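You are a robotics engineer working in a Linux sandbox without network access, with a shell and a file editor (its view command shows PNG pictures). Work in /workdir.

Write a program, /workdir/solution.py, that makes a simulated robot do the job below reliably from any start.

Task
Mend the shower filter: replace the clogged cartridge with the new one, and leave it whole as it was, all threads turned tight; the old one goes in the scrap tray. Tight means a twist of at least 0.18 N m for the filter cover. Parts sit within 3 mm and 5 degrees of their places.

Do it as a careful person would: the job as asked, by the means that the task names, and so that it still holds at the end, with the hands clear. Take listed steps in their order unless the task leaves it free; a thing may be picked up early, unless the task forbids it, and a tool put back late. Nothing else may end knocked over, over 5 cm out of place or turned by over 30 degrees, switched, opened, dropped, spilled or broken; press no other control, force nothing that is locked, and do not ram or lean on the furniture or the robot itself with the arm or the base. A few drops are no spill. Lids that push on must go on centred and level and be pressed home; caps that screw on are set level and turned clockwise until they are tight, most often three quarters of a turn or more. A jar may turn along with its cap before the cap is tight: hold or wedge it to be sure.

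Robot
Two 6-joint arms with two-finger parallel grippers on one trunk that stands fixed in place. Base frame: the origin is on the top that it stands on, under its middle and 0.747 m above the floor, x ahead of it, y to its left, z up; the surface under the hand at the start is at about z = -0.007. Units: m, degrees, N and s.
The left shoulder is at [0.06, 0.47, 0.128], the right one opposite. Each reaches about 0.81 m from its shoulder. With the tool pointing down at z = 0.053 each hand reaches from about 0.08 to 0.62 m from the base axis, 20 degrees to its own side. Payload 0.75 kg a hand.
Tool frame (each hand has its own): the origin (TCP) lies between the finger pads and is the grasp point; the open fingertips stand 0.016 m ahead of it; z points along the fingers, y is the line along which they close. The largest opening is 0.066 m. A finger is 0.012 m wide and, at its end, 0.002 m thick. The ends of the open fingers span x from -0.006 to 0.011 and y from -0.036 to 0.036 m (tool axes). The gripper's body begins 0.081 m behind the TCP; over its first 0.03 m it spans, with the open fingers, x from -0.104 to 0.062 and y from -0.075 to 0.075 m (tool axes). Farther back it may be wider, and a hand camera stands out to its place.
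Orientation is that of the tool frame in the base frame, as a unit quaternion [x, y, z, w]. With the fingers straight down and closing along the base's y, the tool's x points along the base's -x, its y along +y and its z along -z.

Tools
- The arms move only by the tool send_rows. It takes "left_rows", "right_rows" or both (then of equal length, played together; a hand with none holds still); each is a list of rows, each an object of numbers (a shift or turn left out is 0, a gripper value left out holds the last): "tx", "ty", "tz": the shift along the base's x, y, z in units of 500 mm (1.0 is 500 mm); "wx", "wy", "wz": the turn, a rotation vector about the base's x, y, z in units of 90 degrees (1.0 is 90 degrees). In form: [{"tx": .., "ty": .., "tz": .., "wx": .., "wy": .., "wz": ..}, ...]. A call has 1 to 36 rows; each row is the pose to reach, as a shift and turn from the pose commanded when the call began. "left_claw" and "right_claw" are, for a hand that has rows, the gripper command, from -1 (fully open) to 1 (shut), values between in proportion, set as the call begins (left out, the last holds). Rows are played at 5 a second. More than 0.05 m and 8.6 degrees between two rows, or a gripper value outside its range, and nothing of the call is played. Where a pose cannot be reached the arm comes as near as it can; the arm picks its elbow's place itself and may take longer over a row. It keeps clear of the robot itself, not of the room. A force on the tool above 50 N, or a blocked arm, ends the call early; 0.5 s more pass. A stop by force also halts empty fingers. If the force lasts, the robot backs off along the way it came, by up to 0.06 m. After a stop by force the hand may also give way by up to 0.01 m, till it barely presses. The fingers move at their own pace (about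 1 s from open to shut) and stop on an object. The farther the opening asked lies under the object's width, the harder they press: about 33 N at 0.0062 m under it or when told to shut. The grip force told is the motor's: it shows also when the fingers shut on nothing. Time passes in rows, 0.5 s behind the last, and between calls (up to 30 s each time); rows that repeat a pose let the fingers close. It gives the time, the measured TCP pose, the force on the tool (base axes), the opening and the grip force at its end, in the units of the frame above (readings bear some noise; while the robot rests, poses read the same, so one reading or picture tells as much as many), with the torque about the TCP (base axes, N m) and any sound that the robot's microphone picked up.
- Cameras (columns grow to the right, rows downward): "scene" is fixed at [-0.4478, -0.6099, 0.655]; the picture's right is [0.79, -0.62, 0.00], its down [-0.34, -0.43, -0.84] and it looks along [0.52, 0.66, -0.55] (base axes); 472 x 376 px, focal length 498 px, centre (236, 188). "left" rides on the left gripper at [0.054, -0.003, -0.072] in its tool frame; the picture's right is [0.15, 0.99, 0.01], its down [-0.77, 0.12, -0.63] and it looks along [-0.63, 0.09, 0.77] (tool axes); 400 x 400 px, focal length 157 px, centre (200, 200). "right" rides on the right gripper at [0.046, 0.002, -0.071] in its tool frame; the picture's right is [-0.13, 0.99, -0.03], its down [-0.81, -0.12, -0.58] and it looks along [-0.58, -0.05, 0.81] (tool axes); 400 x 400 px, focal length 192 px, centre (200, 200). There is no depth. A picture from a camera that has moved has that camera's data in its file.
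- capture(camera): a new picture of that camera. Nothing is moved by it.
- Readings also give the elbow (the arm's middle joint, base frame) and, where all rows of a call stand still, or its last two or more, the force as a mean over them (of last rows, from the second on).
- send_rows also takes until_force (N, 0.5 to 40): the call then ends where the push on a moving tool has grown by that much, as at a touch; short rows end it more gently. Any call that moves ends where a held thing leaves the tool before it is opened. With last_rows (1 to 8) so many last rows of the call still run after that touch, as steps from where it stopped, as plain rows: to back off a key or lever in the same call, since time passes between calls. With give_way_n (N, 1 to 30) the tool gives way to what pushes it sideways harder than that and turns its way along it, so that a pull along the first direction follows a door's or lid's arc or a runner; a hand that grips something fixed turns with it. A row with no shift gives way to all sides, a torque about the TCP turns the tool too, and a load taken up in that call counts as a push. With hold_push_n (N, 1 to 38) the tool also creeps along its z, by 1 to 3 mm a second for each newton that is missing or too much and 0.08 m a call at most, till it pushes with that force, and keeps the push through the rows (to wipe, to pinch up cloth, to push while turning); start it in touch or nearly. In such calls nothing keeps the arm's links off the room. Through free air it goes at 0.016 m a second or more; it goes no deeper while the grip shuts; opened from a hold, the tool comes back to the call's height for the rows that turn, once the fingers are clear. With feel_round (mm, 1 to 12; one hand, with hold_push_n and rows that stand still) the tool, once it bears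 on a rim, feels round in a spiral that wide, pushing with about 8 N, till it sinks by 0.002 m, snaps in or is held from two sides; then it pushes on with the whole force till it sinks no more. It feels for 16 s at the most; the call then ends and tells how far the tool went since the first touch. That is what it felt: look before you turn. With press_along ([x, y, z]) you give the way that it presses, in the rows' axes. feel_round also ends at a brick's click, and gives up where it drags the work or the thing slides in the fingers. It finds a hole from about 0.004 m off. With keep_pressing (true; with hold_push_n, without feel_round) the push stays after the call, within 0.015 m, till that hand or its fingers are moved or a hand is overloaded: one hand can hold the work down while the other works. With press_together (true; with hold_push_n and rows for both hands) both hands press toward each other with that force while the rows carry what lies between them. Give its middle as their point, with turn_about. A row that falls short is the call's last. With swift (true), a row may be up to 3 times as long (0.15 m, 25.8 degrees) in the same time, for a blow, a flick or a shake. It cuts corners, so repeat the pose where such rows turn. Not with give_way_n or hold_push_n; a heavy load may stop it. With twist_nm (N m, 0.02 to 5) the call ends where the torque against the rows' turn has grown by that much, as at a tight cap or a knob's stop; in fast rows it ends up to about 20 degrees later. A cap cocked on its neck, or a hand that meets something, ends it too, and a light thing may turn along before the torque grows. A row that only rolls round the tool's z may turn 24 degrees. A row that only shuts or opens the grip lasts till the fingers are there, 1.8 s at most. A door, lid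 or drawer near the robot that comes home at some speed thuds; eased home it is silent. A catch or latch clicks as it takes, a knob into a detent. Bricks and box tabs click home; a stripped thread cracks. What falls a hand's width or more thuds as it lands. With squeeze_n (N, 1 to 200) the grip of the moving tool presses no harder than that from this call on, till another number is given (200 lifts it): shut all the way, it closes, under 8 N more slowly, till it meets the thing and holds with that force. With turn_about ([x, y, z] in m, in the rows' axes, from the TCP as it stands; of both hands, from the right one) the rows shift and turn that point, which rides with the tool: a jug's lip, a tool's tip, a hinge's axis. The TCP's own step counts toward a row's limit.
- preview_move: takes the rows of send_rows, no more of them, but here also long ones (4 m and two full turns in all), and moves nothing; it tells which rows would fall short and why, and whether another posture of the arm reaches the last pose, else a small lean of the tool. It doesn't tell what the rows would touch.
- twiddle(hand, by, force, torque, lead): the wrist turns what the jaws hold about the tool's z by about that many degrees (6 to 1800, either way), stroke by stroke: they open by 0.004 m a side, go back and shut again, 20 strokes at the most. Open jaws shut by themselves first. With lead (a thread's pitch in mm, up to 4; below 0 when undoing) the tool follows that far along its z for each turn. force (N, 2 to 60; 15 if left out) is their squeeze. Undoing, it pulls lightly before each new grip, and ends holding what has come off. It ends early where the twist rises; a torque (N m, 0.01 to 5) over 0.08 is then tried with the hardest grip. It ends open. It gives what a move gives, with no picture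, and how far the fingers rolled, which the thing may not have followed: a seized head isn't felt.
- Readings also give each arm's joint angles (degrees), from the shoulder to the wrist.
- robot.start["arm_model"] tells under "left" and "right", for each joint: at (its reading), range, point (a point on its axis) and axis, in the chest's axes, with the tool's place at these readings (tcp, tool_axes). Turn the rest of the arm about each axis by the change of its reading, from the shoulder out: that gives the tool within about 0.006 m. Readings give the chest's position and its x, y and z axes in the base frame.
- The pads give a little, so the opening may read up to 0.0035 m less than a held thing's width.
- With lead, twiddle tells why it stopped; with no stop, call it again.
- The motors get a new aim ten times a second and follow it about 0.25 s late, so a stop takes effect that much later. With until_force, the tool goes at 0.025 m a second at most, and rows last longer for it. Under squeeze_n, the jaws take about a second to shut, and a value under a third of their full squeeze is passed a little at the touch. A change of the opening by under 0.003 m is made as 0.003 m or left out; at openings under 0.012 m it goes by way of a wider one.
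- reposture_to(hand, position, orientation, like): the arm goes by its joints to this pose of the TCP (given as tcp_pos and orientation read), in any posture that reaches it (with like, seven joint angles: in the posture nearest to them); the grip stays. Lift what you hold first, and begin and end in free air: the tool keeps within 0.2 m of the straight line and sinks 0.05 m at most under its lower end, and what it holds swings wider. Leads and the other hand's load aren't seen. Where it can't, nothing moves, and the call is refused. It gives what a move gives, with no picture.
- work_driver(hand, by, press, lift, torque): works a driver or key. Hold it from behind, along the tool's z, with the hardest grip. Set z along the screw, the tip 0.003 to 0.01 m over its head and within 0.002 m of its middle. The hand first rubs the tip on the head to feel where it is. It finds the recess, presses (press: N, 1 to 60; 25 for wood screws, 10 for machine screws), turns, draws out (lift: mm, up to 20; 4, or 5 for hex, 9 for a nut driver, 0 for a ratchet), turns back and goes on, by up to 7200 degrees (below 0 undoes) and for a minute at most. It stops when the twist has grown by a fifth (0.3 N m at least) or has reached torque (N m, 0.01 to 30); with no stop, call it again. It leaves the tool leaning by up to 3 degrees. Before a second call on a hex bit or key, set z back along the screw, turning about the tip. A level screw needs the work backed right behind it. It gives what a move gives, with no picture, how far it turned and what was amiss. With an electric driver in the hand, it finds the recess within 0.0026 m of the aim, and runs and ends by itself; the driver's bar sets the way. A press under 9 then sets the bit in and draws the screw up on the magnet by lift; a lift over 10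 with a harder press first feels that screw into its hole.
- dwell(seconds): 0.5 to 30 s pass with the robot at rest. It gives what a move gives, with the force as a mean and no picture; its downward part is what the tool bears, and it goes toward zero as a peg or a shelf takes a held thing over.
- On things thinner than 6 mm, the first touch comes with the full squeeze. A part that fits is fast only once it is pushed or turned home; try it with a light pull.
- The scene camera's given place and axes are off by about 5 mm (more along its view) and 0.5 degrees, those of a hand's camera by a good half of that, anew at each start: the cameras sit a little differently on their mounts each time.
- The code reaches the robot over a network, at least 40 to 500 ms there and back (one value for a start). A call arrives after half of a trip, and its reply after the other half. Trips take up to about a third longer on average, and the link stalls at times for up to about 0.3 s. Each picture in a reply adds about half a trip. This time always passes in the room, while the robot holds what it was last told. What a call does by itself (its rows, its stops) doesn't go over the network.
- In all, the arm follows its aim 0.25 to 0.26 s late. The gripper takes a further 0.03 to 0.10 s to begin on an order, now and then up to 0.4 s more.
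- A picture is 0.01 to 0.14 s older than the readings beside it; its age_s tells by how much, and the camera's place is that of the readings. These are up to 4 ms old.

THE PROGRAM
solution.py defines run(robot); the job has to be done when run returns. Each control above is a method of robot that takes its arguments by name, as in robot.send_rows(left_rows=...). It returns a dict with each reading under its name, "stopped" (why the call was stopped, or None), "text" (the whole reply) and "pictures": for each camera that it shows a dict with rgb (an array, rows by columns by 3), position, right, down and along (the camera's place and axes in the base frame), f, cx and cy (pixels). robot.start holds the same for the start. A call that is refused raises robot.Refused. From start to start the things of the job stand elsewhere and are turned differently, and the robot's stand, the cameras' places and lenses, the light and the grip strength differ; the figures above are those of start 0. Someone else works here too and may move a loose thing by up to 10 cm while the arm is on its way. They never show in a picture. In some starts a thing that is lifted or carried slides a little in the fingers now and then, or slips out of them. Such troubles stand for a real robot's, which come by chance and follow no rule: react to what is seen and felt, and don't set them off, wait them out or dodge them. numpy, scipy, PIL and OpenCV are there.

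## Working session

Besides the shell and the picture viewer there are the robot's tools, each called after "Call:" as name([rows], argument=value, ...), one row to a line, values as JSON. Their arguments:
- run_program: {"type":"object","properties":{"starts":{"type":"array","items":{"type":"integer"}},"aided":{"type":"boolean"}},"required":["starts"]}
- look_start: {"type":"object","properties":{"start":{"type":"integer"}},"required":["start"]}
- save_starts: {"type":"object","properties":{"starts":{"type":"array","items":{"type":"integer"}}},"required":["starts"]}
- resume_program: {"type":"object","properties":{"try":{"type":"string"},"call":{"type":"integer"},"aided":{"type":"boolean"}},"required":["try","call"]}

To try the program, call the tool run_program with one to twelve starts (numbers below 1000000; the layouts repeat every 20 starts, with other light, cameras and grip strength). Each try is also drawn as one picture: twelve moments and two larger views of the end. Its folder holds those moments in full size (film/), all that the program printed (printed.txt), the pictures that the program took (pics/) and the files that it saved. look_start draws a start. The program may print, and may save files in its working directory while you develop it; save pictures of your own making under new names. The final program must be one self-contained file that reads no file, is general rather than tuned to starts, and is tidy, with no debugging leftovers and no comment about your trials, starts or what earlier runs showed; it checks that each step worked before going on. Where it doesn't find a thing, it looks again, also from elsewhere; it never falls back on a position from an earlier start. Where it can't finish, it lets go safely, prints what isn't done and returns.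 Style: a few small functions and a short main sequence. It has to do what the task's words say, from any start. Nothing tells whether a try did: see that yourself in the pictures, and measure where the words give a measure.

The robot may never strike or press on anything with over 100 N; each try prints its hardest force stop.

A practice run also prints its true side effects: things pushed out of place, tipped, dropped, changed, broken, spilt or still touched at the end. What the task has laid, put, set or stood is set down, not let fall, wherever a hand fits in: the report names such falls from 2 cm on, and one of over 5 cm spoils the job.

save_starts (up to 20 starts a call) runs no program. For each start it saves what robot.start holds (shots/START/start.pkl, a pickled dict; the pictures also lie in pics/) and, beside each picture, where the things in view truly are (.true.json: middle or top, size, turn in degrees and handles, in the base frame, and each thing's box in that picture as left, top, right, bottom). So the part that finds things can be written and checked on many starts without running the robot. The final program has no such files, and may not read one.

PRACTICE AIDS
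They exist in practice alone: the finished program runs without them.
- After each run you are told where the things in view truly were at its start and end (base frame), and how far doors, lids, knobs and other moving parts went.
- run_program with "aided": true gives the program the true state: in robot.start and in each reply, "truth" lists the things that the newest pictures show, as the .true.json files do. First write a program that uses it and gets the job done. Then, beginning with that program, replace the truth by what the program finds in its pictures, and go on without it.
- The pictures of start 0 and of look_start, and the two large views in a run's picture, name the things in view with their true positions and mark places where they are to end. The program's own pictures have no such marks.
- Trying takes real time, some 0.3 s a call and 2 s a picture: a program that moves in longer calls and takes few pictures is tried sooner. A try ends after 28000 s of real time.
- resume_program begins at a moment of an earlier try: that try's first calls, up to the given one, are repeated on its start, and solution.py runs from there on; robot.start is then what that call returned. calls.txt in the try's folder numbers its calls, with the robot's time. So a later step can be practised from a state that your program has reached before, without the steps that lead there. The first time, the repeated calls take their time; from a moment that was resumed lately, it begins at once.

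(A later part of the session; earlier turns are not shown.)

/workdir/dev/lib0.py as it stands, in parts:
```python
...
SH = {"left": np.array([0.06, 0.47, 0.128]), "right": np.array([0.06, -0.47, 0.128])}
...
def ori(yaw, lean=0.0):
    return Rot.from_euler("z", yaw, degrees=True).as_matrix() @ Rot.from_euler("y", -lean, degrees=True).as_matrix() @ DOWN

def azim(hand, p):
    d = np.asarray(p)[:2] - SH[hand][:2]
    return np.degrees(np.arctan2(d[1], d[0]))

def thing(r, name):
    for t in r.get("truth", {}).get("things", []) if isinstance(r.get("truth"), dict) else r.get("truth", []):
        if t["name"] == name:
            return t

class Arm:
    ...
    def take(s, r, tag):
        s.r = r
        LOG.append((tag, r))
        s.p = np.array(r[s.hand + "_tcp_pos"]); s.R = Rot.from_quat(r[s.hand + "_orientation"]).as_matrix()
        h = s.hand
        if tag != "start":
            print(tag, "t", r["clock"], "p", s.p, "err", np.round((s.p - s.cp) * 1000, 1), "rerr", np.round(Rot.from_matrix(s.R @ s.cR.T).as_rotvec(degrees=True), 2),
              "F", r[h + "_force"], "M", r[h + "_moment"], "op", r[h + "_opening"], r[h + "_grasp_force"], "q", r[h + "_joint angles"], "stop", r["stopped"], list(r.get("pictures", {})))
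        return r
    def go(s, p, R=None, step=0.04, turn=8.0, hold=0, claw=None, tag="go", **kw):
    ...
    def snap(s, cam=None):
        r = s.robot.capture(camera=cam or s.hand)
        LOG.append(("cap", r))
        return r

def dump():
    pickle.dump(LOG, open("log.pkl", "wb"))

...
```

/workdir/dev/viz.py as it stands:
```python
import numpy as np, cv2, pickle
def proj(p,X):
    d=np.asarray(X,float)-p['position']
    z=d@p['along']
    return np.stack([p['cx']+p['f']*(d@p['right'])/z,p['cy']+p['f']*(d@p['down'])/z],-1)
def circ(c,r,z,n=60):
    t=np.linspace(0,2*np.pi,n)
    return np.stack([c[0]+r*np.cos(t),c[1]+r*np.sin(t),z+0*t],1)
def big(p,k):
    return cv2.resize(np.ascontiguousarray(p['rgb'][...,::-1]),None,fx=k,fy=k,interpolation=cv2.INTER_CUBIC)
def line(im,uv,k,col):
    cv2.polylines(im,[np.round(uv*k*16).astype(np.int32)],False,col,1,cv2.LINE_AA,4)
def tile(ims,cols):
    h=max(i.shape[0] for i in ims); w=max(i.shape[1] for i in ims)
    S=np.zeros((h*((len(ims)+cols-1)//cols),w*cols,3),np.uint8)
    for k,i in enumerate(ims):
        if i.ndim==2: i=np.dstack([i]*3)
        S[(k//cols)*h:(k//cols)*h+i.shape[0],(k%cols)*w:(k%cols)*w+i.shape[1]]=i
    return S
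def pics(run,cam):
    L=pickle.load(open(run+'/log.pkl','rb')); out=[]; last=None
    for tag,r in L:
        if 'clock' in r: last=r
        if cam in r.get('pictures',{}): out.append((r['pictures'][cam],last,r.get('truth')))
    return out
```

View /workdir/tmp/a.png

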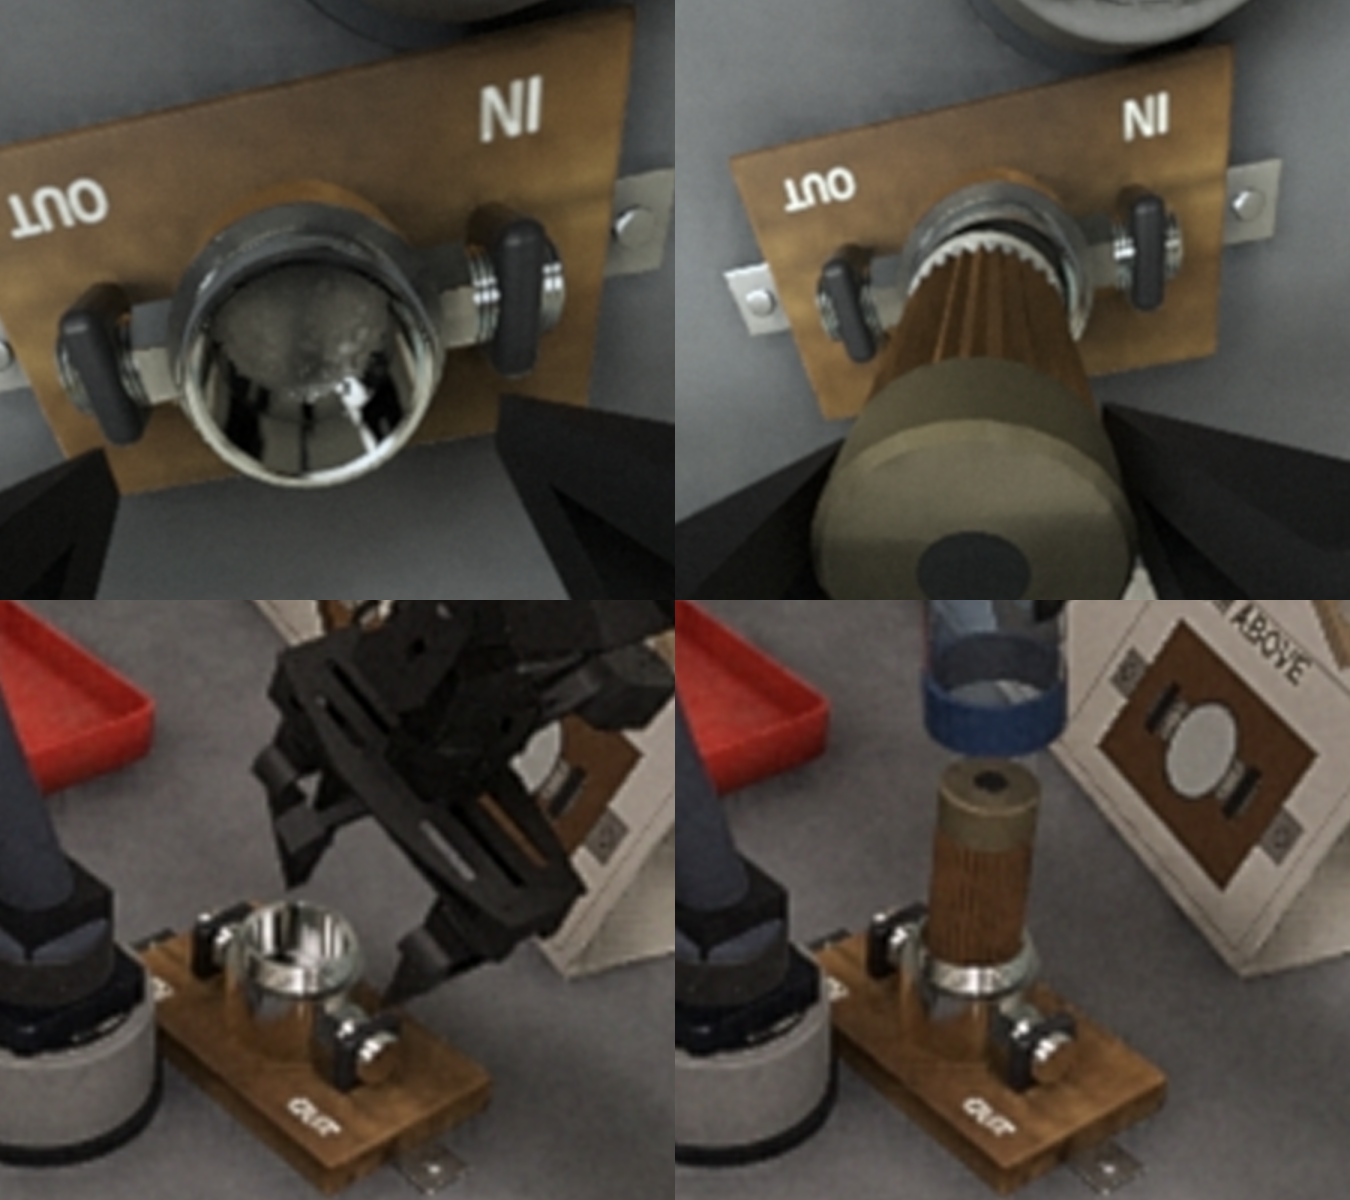

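```bash
cd /workdir && cat dev/lib0.py | sed 's/if tag != "start":/if r["stopped"]:/' > solution.py; cat >> solution.py <<'EOF'

def polar(hand, r, az, z):
    return np.array([SH[hand][0] + r * np.cos(np.radians(az)), SH[hand][1] + r * np.sin(np.radians(az)), z])

def run(robot):
    try:
        c = thing(robot.start, "filter cover")
        P = np.array(c["centre"]); top = c["foot_top_z"][1]
        a = Arm(robot, "right"); b = Arm(robot, "left")
        for x in (b, a):
            az = azim(x.hand, x.p)
            x.go(polar(x.hand, 0.25, az, 0.32), ori(az))
        b.go(polar("left", 0.22, -45, 0.32), ori(-45), hold=1); b.snap()
        for az in (30, 60, 90):
            a.go(polar("right", 0.22, az, 0.32), ori(az), hold=1); a.snap()
        a.snap("scene")
        az = azim("right", P); r0 = np.linalg.norm(P[:2] - SH["right"][:2])
        zt = top + 0.035
        for dr, daz, z, roll, lean in [(-0.08, 0, 0.26, 0, 0), (-0.08, -12, 0.2, 30, 0), (-0.1, 0, zt, 0, 0), (-0.04, 0, zt, 0, 0), (0, 0, 0.25, 0, 0), (0, 0, zt, 0, 0), (0, 0, zt, -45, 0), (0, 0, zt, -90, 0), (0, 0, zt, -135, 0),
                                 (0, 0, zt, -90, 0), (0, 0, 0.25, -90, 0), (0, 0, zt, -90, 0), (0.03, 0, zt, -90, 0), (0, 0, zt, -90, 0), (0, -5, zt, -90, 0), (0, 0, zt, -90, 0),
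                                 (0, 0, zt, 0, 0), (0, 0, zt, 45, 0), (0, 0, zt, 90, 0), (0, 0, zt, 135, 0), (0, 0, zt, 0, 0), (0, 0, zt + 0.02, 0, 15), (-0.03, 0, zt + 0.02, 0, -15)]:
            R = ori(az + daz, lean) @ Rot.from_euler("z", -roll, degrees=True).as_matrix()
            a.go(polar("right", r0 + dr, az + daz, z), R, hold=1); a.snap()
    finally:
        dump()
EOF
```

```text
(no output)
```

Call:
run_program(starts=[0,1,2,3,4,5,6,7,8,9,11,12], aided=true)

```text
start 0: the program ran to its end; ended at 72 s after 57 calls; force stops 0; side effects: none; picture: runs/006_start0/film.png
truly, at the start (base frame, m): new cartridge middle [0.019, -0.307, 0.046], turned 38.0 degrees; filter cover middle [0.1, -0.052, 0.1], turned 127.0 degrees; clogged cartridge middle [0.1, -0.052, 0.089], turned -91.0 degrees; tape measure middle [0.489, -0.614, 0.029], turned -130.0 degrees; scrap tray middle [0.148, 0.252, 0.01], turned -92.0 degrees; leaflet middle [0.391, 0.072, 0.121], turned -109.0 degrees
truly, at the end (base frame, m): new cartridge middle [0.019, -0.307, 0.046], turned 38.0 degrees; filter cover middle [0.1, -0.052, 0.1], turned 127.0 degrees; clogged cartridge middle [0.1, -0.052, 0.089], turned -91.0 degrees; scrap top [0.148, 0.252, -0.003], turned -92.0 degrees; scrap tray middle [0.148, 0.252, 0.01], turned -92.0 degrees; leaflet middle [0.391, 0.072, 0.121], turned -109.0 degrees; cross handle middle [0.193, -0.467, 0.002], turned -17.0 degrees

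start 1: the program ran to its end; ended at 66 s after 57 calls; force stops 0; side effects: none; picture: runs/006_start1/film.png
truly, at the start (base frame, m): new cartridge middle [0.169, -0.316, 0.052], turned -59.0 degrees; filter cover middle [0.149, -0.089, 0.106], turned 10.0 degrees; clogged cartridge middle [0.149, -0.089, 0.096], turned -92.0 degrees; scrap top [0.227, 0.209, 0.002], turned -86.0 degrees; cross handle middle [0.29, -0.434, 0.008], turned -19.0 degrees; leaflet middle [0.432, -0.1, 0.136], turned -95.0 degrees; scrap tray middle [0.227, 0.209, 0.014], turned -86.0 degrees
truly, at the end (base frame, m): new cartridge middle [0.169, -0.316, 0.052], turned -59.0 degrees; filter cover middle [0.149, -0.089, 0.106], turned 10.0 degrees; clogged cartridge middle [0.149, -0.089, 0.096], turned -92.0 degrees; scrap top [0.227, 0.209, 0.002], turned -86.0 degrees; leaflet middle [0.432, -0.1, 0.136], turned -95.0 degrees; scrap tray middle [0.227, 0.209, 0.014], turned -86.0 degrees; cross handle middle [0.29, -0.434, 0.008], turned -19.0 degrees

start 2: the program ran to its end; ended at 54 s after 57 calls; force stops 0; side effects: none; picture: runs/006_start2/film.png
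truly, at the start (base frame, m): new cartridge middle [0.114, -0.236, 0.051], turned -32.0 degrees; filter cover middle [0.187, -0.073, 0.101], turned 29.0 degrees; clogged cartridge middle [0.187, -0.073, 0.092], turned -77.0 degrees; scrap top [0.167, 0.228, 0.004], turned -65.0 degrees; leaflet middle [0.486, -0.126, 0.124], turned -83.0 degrees; scrap tray middle [0.167, 0.228, 0.016], turned -65.0 degrees; cross handle middle [0.389, -0.41, 0.009], turned 47.0 degrees
truly, at the end (base frame, m): new cartridge middle [0.114, -0.236, 0.051], turned -32.0 degrees; filter cover middle [0.187, -0.073, 0.101], turned 29.0 degrees; clogged cartridge middle [0.187, -0.073, 0.092], turned -77.0 degrees; scrap top [0.167, 0.228, 0.004], turned -65.0 degrees; leaflet middle [0.486, -0.126, 0.124], turned -83.0 degrees; scrap tray middle [0.167, 0.228, 0.016], turned -65.0 degrees; cross handle middle [0.389, -0.41, 0.009], turned 47.0 degrees

start 3: the program ran to its end; ended at 56 s after 57 calls; force stops 0; side effects: none; picture: runs/006_start3/film.png
truly, at the start (base frame, m): new cartridge middle [0.175, -0.088, 0.048], turned 49.0 degrees; filter cover middle [0.093, -0.153, 0.1], turned -98.0 degrees; clogged cartridge middle [0.093, -0.153, 0.091], turned -98.0 degrees; scrap top [0.202, 0.115, -0.002], turned -107.0 degrees; leaflet middle [0.376, -0.163, 0.134], turned -91.0 degrees; cross handle middle [0.237, -0.541, 0.003], turned -19.0 degrees; tape measure middle [0.333, -0.701, 0.026], turned -64.0 degrees
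truly, at the end (base frame, m): new cartridge middle [0.175, -0.088, 0.048], turned 49.0 degrees; filter cover middle [0.093, -0.153, 0.1], turned -98.0 degrees; clogged cartridge middle [0.093, -0.153, 0.091], turned -98.0 degrees; scrap top [0.202, 0.115, -0.002], turned -107.0 degrees; leaflet middle [0.376, -0.163, 0.134], turned -91.0 degrees; scrap tray middle [0.202, 0.115, 0.011], turned -107.0 degrees

start 4: the program ran to its end; ended at 60 s after 57 calls; force stops 0; side effects: none; picture: runs/006_start4/film.png
truly, at the start (base frame, m): new cartridge middle [0.095, -0.181, 0.043], turned 101.0 degrees; filter cover middle [0.171, -0.039, 0.091], turned 114.0 degrees; clogged cartridge middle [0.171, -0.039, 0.081], turned -59.0 degrees; scrap top [0.076, 0.233, -0.001], turned -57.0 degrees; leaflet middle [0.404, 0.151, 0.137], turned -60.0 degrees; cross handle middle [0.489, -0.237, 0.004], turned 16.0 degrees; scrap tray middle [0.076, 0.233, 0.011], turned -57.0 degrees
truly, at the end (base frame, m): new cartridge middle [0.095, -0.181, 0.043], turned 101.0 degrees; filter cover middle [0.171, -0.039, 0.091], turned 114.0 degrees; clogged cartridge middle [0.171, -0.039, 0.081], turned -59.0 degrees; scrap top [0.076, 0.233, -0.001], turned -57.0 degrees; leaflet middle [0.404, 0.151, 0.137], turned -60.0 degrees; scrap tray middle [0.076, 0.233, 0.011], turned -57.0 degrees; cross handle middle [0.489, -0.237, 0.004], turned 16.0 degrees

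start 5: the program ran to its end; ended at 61 s after 57 calls; force stops 0; side effects: none; picture: runs/006_start5/film.png
truly, at the start (base frame, m): new cartridge middle [0.293, -0.252, 0.044], turned 79.0 degrees; filter cover middle [0.345, -0.09, 0.095], turned -18.0 degrees; clogged cartridge middle [0.345, -0.09, 0.085], turned -88.0 degrees; scrap top [0.385, 0.21, -0.004], turned -82.0 degrees; scrap tray middle [0.385, 0.21, 0.008], turned -82.0 degrees; leaflet middle [0.618, -0.157, 0.119], turned -99.0 degrees; cross handle middle [0.549, -0.437, 0.0], turned -40.0 degrees
truly, at the end (base frame, m): new cartridge middle [0.293, -0.252, 0.044], turned 79.0 degrees; filter cover middle [0.345, -0.09, 0.095], turned -18.0 degrees; clogged cartridge middle [0.345, -0.09, 0.085], turned -88.0 degrees; scrap top [0.385, 0.21, -0.004], turned -82.0 degrees; leaflet middle [0.618, -0.157, 0.119], turned -99.0 degrees; scrap tray middle [0.385, 0.21, 0.008], turned -82.0 degrees; cross handle middle [0.549, -0.437, 0.0], turned -40.0 degrees

start 6: the program ran to its end; ended at 62 s after 57 calls; force stops 0; side effects: none; picture: runs/006_start6/film.png
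truly, at the start (base frame, m): new cartridge middle [0.302, -0.184, 0.043], turned -56.0 degrees; filter cover middle [0.221, -0.1, 0.091], turned 31.0 degrees; clogged cartridge middle [0.221, -0.1, 0.082], turned -57.0 degrees; scrap top [0.101, 0.188, -0.002], turned -47.0 degrees; leaflet middle [0.402, 0.145, 0.125], turned -58.0 degrees; scrap tray middle [0.101, 0.188, 0.011], turned -47.0 degrees; cross handle middle [0.504, -0.372, 0.003], turned -1.0 degrees
truly, at the end (base frame, m): new cartridge middle [0.302, -0.184, 0.043], turned -56.0 degrees; filter cover middle [0.221, -0.1, 0.091], turned 31.0 degrees; clogged cartridge middle [0.221, -0.1, 0.082], turned -57.0 degrees; scrap top [0.101, 0.188, -0.002], turned -47.0 degrees; leaflet middle [0.402, 0.145, 0.125], turned -58.0 degrees; scrap tray middle [0.101, 0.188, 0.011], turned -47.0 degrees; cross handle middle [0.504, -0.372, 0.003], turned -1.0 degrees

start 7: the program ran to its end; ended at 67 s after 57 calls; force stops 0; side effects: none; picture: runs/006_start7/film.png
truly, at the start (base frame, m): new cartridge middle [0.241, -0.241, 0.046], turned -113.0 degrees; filter cover middle [0.204, -0.088, 0.096], turned 85.0 degrees; clogged cartridge middle [0.204, -0.088, 0.086], turned -97.0 degrees; scrap top [0.315, 0.187, 0.0], turned -100.0 degrees; leaflet middle [0.434, -0.195, 0.136], turned -94.0 degrees; scrap tray middle [0.315, 0.187, 0.012], turned -100.0 degrees; cross handle middle [0.271, -0.482, 0.005], turned -8.0 degrees
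truly, at the end (base frame, m): new cartridge middle [0.241, -0.241, 0.046], turned -113.0 degrees; filter cover middle [0.204, -0.088, 0.096], turned 85.0 degrees; clogged cartridge middle [0.204, -0.088, 0.086], turned -97.0 degrees; scrap top [0.315, 0.187, 0.0], turned -100.0 degrees; leaflet middle [0.434, -0.195, 0.136], turned -94.0 degrees; scrap tray middle [0.315, 0.187, 0.012], turned -100.0 degrees; cross handle middle [0.271, -0.482, 0.005], turned -8.0 degrees

start 8: the program ran to its end; ended at 76 s after 57 calls; force stops 0; side effects: none; picture: runs/006_start8/film.png
truly, at the start (base frame, m): new cartridge middle [0.124, -0.153, 0.045], turned -7.0 degrees; filter cover middle [0.185, -0.126, 0.093], turned -81.0 degrees; clogged cartridge middle [0.185, -0.126, 0.084], turned -81.0 degrees; scrap top [0.196, 0.178, 0.0], turned -93.0 degrees; leaflet middle [0.5, -0.157, 0.133], turned -84.0 degrees; scrap tray middle [0.196, 0.178, 0.012], turned -93.0 degrees; cross handle middle [0.464, -0.466, 0.005], turned 52.0 degrees
truly, at the end (base frame, m): new cartridge middle [0.124, -0.153, 0.045], turned -7.0 degrees; filter cover middle [0.185, -0.126, 0.093], turned -81.0 degrees; clogged cartridge middle [0.185, -0.126, 0.084], turned -81.0 degrees; scrap top [0.196, 0.178, 0.0], turned -93.0 degrees; leaflet middle [0.5, -0.157, 0.133], turned -84.0 degrees; scrap tray middle [0.196, 0.178, 0.012], turned -93.0 degrees

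start 9: the program ran to its end; ended at 66 s after 57 calls; force stops 0; side effects: none; picture: runs/006_start9/film.png
truly, at the start (base frame, m): new cartridge middle [0.158, -0.275, 0.048], turned -62.0 degrees; filter cover middle [0.175, -0.02, 0.099], turned -91.0 degrees; clogged cartridge middle [0.175, -0.02, 0.09], turned -91.0 degrees; scrap top [0.25, 0.261, 0.0], turned -84.0 degrees; leaflet middle [0.415, -0.118, 0.127], turned -93.0 degrees; scrap tray middle [0.25, 0.261, 0.012], turned -84.0 degrees; cross handle middle [0.37, -0.429, 0.004], turned 56.0 degrees
truly, at the end (base frame, m): new cartridge middle [0.158, -0.275, 0.048], turned -62.0 degrees; filter cover middle [0.175, -0.02, 0.099], turned -91.0 degrees; clogged cartridge middle [0.175, -0.02, 0.09], turned -91.0 degrees; scrap top [0.25, 0.261, 0.0], turned -84.0 degrees; leaflet middle [0.415, -0.118, 0.127], turned -93.0 degrees; scrap tray middle [0.25, 0.261, 0.012], turned -84.0 degrees

start 11: the program ran to its end; ended at 61 s after 57 calls; force stops 0; side effects: none; picture: runs/006_start11/film.png
truly, at the start (base frame, m): new cartridge middle [0.159, -0.178, 0.043], turned -171.0 degrees; filter cover middle [0.303, -0.099, 0.09], turned 93.0 degrees; clogged cartridge middle [0.303, -0.099, 0.081], turned -94.0 degrees; scrap top [0.391, 0.162, 0.0], turned -103.0 degrees; scrap tray middle [0.391, 0.162, 0.011], turned -103.0 degrees; leaflet middle [0.619, -0.147, 0.134], turned -99.0 degrees; cross handle middle [0.368, -0.519, 0.005], turned -59.0 degrees
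truly, at the end (base frame, m): new cartridge middle [0.159, -0.178, 0.043], turned -171.0 degrees; filter cover middle [0.303, -0.099, 0.09], turned 93.0 degrees; clogged cartridge middle [0.303, -0.099, 0.081], turned -94.0 degrees; scrap top [0.391, 0.162, 0.0], turned -103.0 degrees; leaflet middle [0.619, -0.147, 0.134], turned -99.0 degrees; scrap tray middle [0.391, 0.162, 0.011], turned -103.0 degrees; cross handle middle [0.368, -0.519, 0.005], turned -59.0 degrees

start 12: the program ran to its end; ended at 53 s after 57 calls; force stops 0; side effects: none; picture: runs/006_start12/film.png
truly, at the start (base frame, m): new cartridge middle [0.166, -0.185, 0.042], turned -25.0 degrees; filter cover middle [0.177, -0.056, 0.093], turned -23.0 degrees; clogged cartridge middle [0.177, -0.056, 0.083], turned -87.0 degrees; scrap top [0.236, 0.236, -0.004], turned -90.0 degrees; leaflet middle [0.393, -0.132, 0.114], turned -78.0 degrees; scrap tray middle [0.236, 0.236, 0.008], turned -90.0 degrees; cross handle middle [0.379, -0.459, 0.0], turned -53.0 degrees
truly, at the end (base frame, m): new cartridge middle [0.166, -0.185, 0.042], turned -25.0 degrees; filter cover middle [0.177, -0.056, 0.093], turned -23.0 degrees; clogged cartridge middle [0.177, -0.056, 0.083], turned -87.0 degrees; scrap top [0.236, 0.236, -0.004], turned -90.0 degrees; leaflet middle [0.393, -0.132, 0.114], turned -78.0 degrees; scrap tray middle [0.236, 0.236, 0.008], turned -90.0 degrees
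```

```bash
cd /workdir; cat runs/006_*/printed.txt; df -h . | tail -1; cd dev; python3 -c "
from viz import *
ims=[]
for s in (1,2,3,4,5,6,7,8,9,11,12,0):
    P=pics(f'../runs/006_start{s}','right')
    ims.append(big(P[11][0],1))
cv2.imwrite('../tmp/a.png',tile(ims,4))
"
```

```text
/dev/vda        252G  1.7G   80G   3% /
```

View /workdir/tmp/a.png

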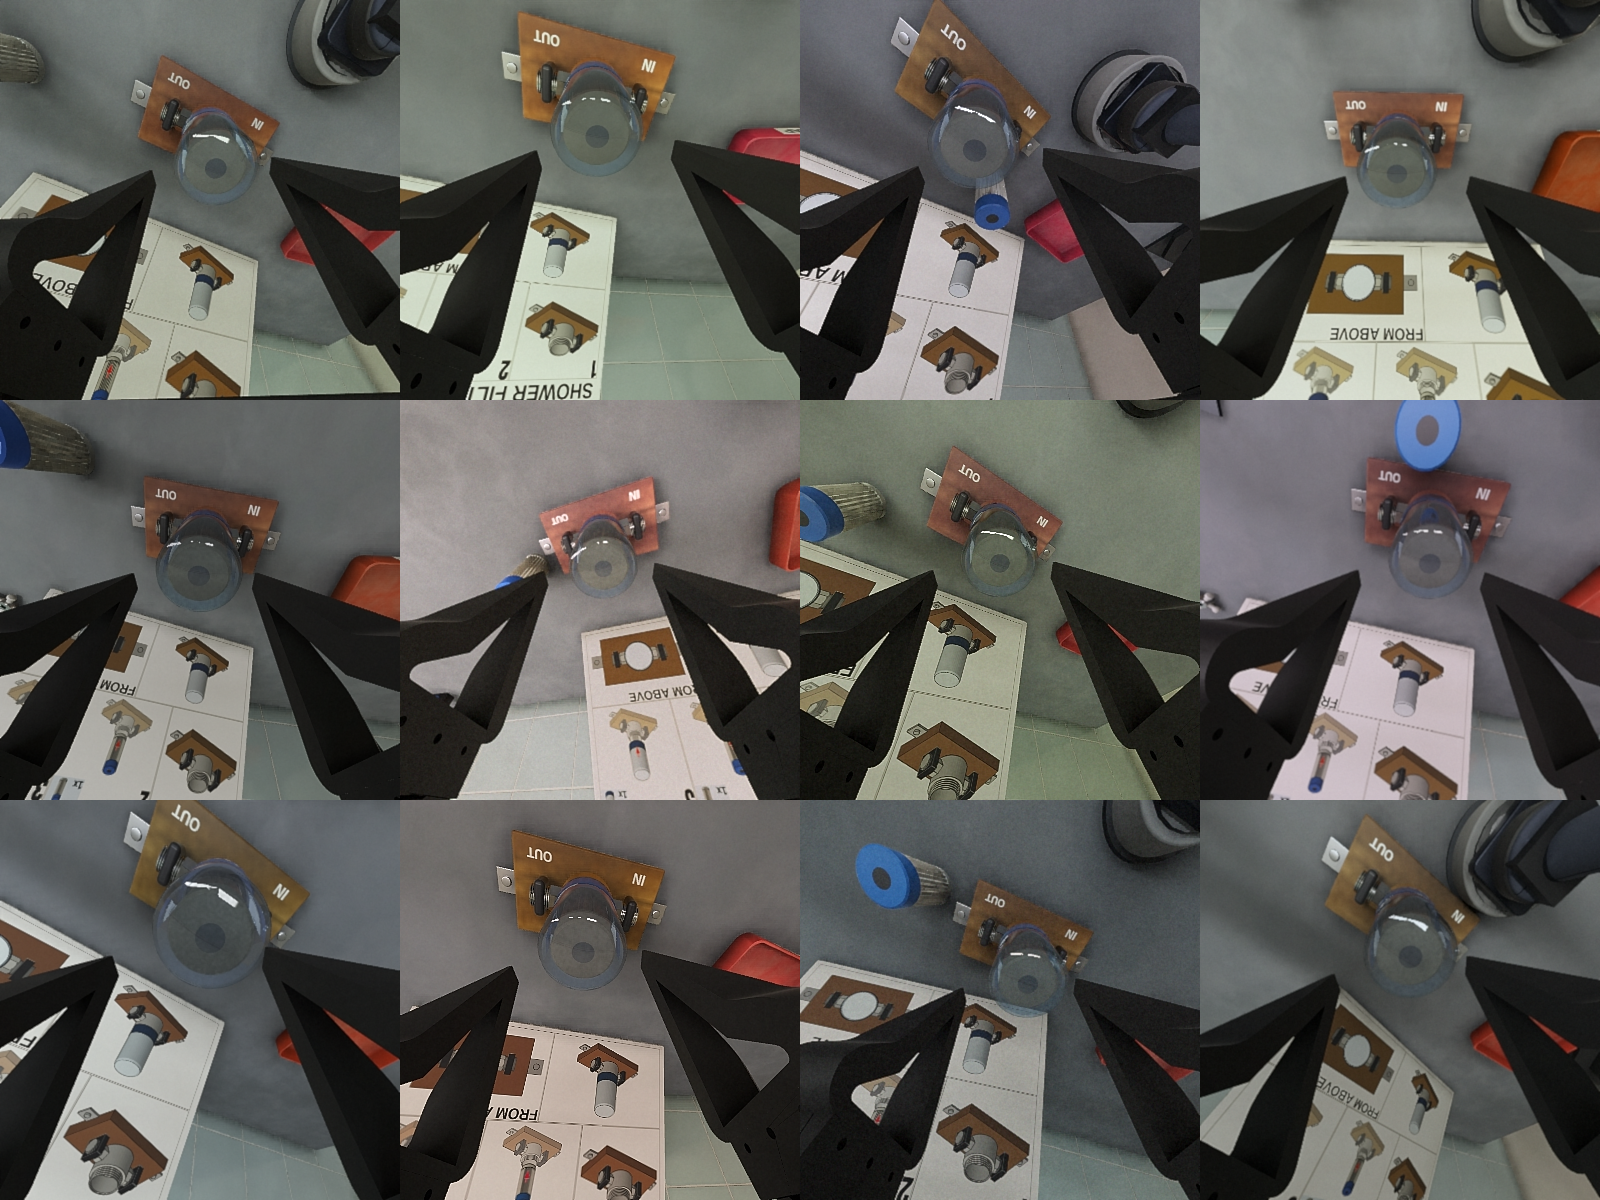

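```bash
cd /workdir/dev && cat > kin.py <<'EOF'
import numpy as np
from scipy.spatial.transform import Rotation as Rot
SH = {"left": np.array([0.06, 0.47, 0.128]), "right": np.array([0.06, -0.47, 0.128])}
def rx(a): c,s=np.cos(a),np.sin(a); return np.array([[1,0,0],[0,c,-s],[0,s,c]])
def ry(a): c,s=np.cos(a),np.sin(a); return np.array([[c,0,s],[0,1,0],[-s,0,c]])
def rz(a): c,s=np.cos(a),np.sin(a); return np.array([[c,-s,0],[s,c,0],[0,0,1]])
def fk(hand,q,full=False):
    q=np.array(q,float)
    m=1 if hand=='right' else -1
    ax=[];pt=[]
    p=SH[hand].copy(); R=rz(m*q[0]); ax.append(m*R[:,2]);pt.append(p)
    R=R@ry(q[1]); ax.append(R[:,1]);pt.append(p)
    p=p+R@[0.05955,0,0.3]; R=R@ry(q[2]-np.pi/2); ax.append(R[:,1]);pt.append(p)
    R=R@rx(m*q[3]); ax.append(m*R[:,0]);pt.append(p+R@[0.2,0,0])
    p=p+R@[0.3,0,0]; R=R@ry(q[4]); ax.append(R[:,1]);pt.append(p)
    R=R@rx(m*q[5]); ax.append(m*R[:,0]);pt.append(p)
    p=p+R@[0.1997,0,0]
    R=R@np.array([[0,0,1],[0,1,0],[-1,0,0]])
    return (p,R,np.array(ax),np.array(pt)) if full else (p,R)
def q6(r,hand): return np.radians(np.delete(r[hand+'_joint angles'],2))
def camR(p):
    M=np.array([p['right'],p['down'],p['along']]).T
    u,_,v=np.linalg.svd(M); return u@v
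if __name__=='__main__':
    from viz import pics
    for s in (0,5):
      for hand in ('right','left'):
        for p,r,_ in pics(f'../runs/006_start{s}',hand)[:12:(3 if hand=='right' else 1)]:
            P,R=fk(hand,q6(r,hand)); Rr=Rot.from_quat(r[hand+'_orientation']).as_matrix()
            print(hand,np.round((P-r[hand+'_tcp_pos'])*1000,1),np.round(Rot.from_matrix(R@Rr.T).as_rotvec(degrees=True),2), np.round(Rr.T@(p['position']-r[hand+'_tcp_pos'])*1000,1), np.round(Rot.from_matrix(Rr.T@camR(p)).as_rotvec(degrees=True),2))
EOF
python3 kin.py
cat > sfm.py <<'EOF'
import sys,pickle,time
from viz import *
from kin import *
from scipy import ndimage as ndi
def feats(P):
    g=np.array([cv2.cvtColor(p['rgb'],cv2.COLOR_RGB2GRAY) for p,_,_ in P])
    fing=ndi.binary_dilation(np.percentile(g,80,axis=0)<55,iterations=5)
    mask=cv2.resize((~fing).astype(np.uint8),None,fx=2,fy=2,interpolation=cv2.INTER_NEAREST)
    sift=cv2.SIFT_create(contrastThreshold=0.02,enable_precise_upscale=True,sigma=1.8)
    out=[]
    for im in g:
        k,d=sift.detectAndCompute(cv2.resize(im,None,fx=2,fy=2,interpolation=cv2.INTER_CUBIC),mask)
        uv=(np.array([x.pt for x in k])+0.5)/2
        d=np.sqrt(d/d.sum(1,keepdims=True))
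        out.append((uv,d))
    return out
def rays(p,uv):
    d=np.c_[(uv[:,0]-p['cx'])/p['f'],(uv[:,1]-p['cy'])/p['f'],np.ones(len(uv))]@camR(p).T
    return d/np.linalg.norm(d,axis=1,keepdims=True)
def matches(P,F):
    M=[]
    for i in range(len(P)):
        for j in range(i):
            S=F[i][1]@F[j][1].T
            D=np.sqrt(np.maximum(2-2*S,0))
            b=D.argmin(1); d=np.partition(D,1,axis=1)
            ok=(d[:,0]<0.75*d[:,1])&(D.argmin(0)[b]==np.arange(len(b)))
            a=np.nonzero(ok)[0]; b=b[ok]
            if len(a)<15: continue
            f=P[i][0]['f']
            E,m=cv2.findEssentialMat((F[i][0][a]-200)/f,(F[j][0][b]-200)/f,np.eye(3),cv2.RANSAC,0.999,1.0/f)
            if m is None: continue
            m=m.ravel()>0
            ra,rb=rays(P[i][0],F[i][0][a]),rays(P[j][0],F[j][0][b])
            t=P[i][0]['position']-P[j][0]['position']
            best=np.full(len(a),-1.)
            for dep in 1/np.linspace(0.2,12,80):
                v=t+ra*dep; best=np.maximum(best,(v*rb).sum(1)/np.linalg.norm(v,axis=1))
            m&=best>np.cos(np.radians(6))
            if m.sum()>=12: M.append((i,j,a[m],b[m]))
    return M
if __name__=='__main__':
    for s in map(int,sys.argv[1:]):
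        P=pics(f'../runs/006_start{s}','right')[1:]
        t=time.time();F=feats(P);M=matches(P,F)
        print(s,np.mean([len(f[0]) for f in F]),len(M),sum(len(m[2]) for m in M),time.time()-t)
        pickle.dump(([f[0] for f in F],M),open(f'../tmp/m{s}.pkl','wb'))
EOF
python3 sfm.py 0 1 2 3 4 5 6 7 8 9 11 12
```

```text
right [ 0.1 -0.1  0.2] [ 0.04 -0.05 -0.02] [ 47.1   2.3 -71.7] [-27.86 -28.87  94.32]
right [-0.1 -0.  -0.5] [-0.03  0.06  0.02] [ 47.1   2.4 -71.6] [-27.79 -28.92  94.31]
right [0.3 0.1 0. ] [-0.11  0.04  0.01] [ 46.8   2.  -71.6] [-27.69 -28.77  94.37]
right [ 0.3 -0.5 -0.1] [-0.03  0.05 -0.04] [ 47.4   2.1 -71.5] [-27.72 -28.81  94.3 ]
left [ 0.1 -0.3  0.1] [-0.01  0.1  -0.09] [ 54.4  -3.  -72. ] [-31.98 -28.33  77.93]
left [ 0.1 -0.3  0.1] [-0.01  0.1  -0.09] [ 54.4  -3.  -72. ] [-31.98 -28.33  77.93]
left [-0.  -0.1  0.2] [-0.01 -0.04 -0.05] [ 54.4  -3.3 -71.7] [-32.05 -28.34  77.95]
right [-0.2  0.3 -0.1] [0.07 0.06 0.06] [ 50.5   5.8 -70. ] [-25.94 -28.25  87.17]
right [0.4 0.1 0.1] [0.03 0.04 0.03] [ 50.6   5.6 -70.1] [-26.03 -28.34  87.08]
right [ 0.3 -0.4  0.2] [ 0.03 -0.02  0.02] [ 50.6   5.7 -69.9] [-26.08 -28.3   87.04]
right [ 0.1 -0.3  0.1] [ 0.01 -0.   -0.01] [ 50.7   6.1 -70. ] [-26.02 -28.34  87.13]
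left [-0.3 -0.1 -0.1] [ 0.07  0.09 -0.08] [ 56.5   1.3 -73.5] [-25.88 -24.73  82.92]
left [-0.3 -0.1 -0.1] [ 0.07  0.09 -0.08] [ 56.5   1.3 -73.5] [-25.88 -24.73  82.92]
left [-0.1 -0.1  0. ] [0.08 0.1  0.05] [ 56.3   1.5 -73.5] [-25.82 -24.66  82.82]
0 609.074074074074 183 12286 5.568264961242676
1 1317.0 260 17231 11.243215560913086
2 1177.7037037037037 228 22750 9.527725219726562
3 1493.111111111111 219 17285 12.563924312591553
4 771.0 222 15042 8.297186851501465
5 1093.3703703703704 221 17346 9.424539566040039
6 1352.6666666666667 186 18555 8.851613521575928
7 1501.7407407407406 209 12607 10.62424635887146
8 608.4074074074074 224 13674 6.3891448974609375
9 1031.2592592592594 237 19286 8.23717451095581
11 1125.3703703703704 154 12285 7.673614978790283
12 1579.3333333333333 279 19430 10.981361865997314
```

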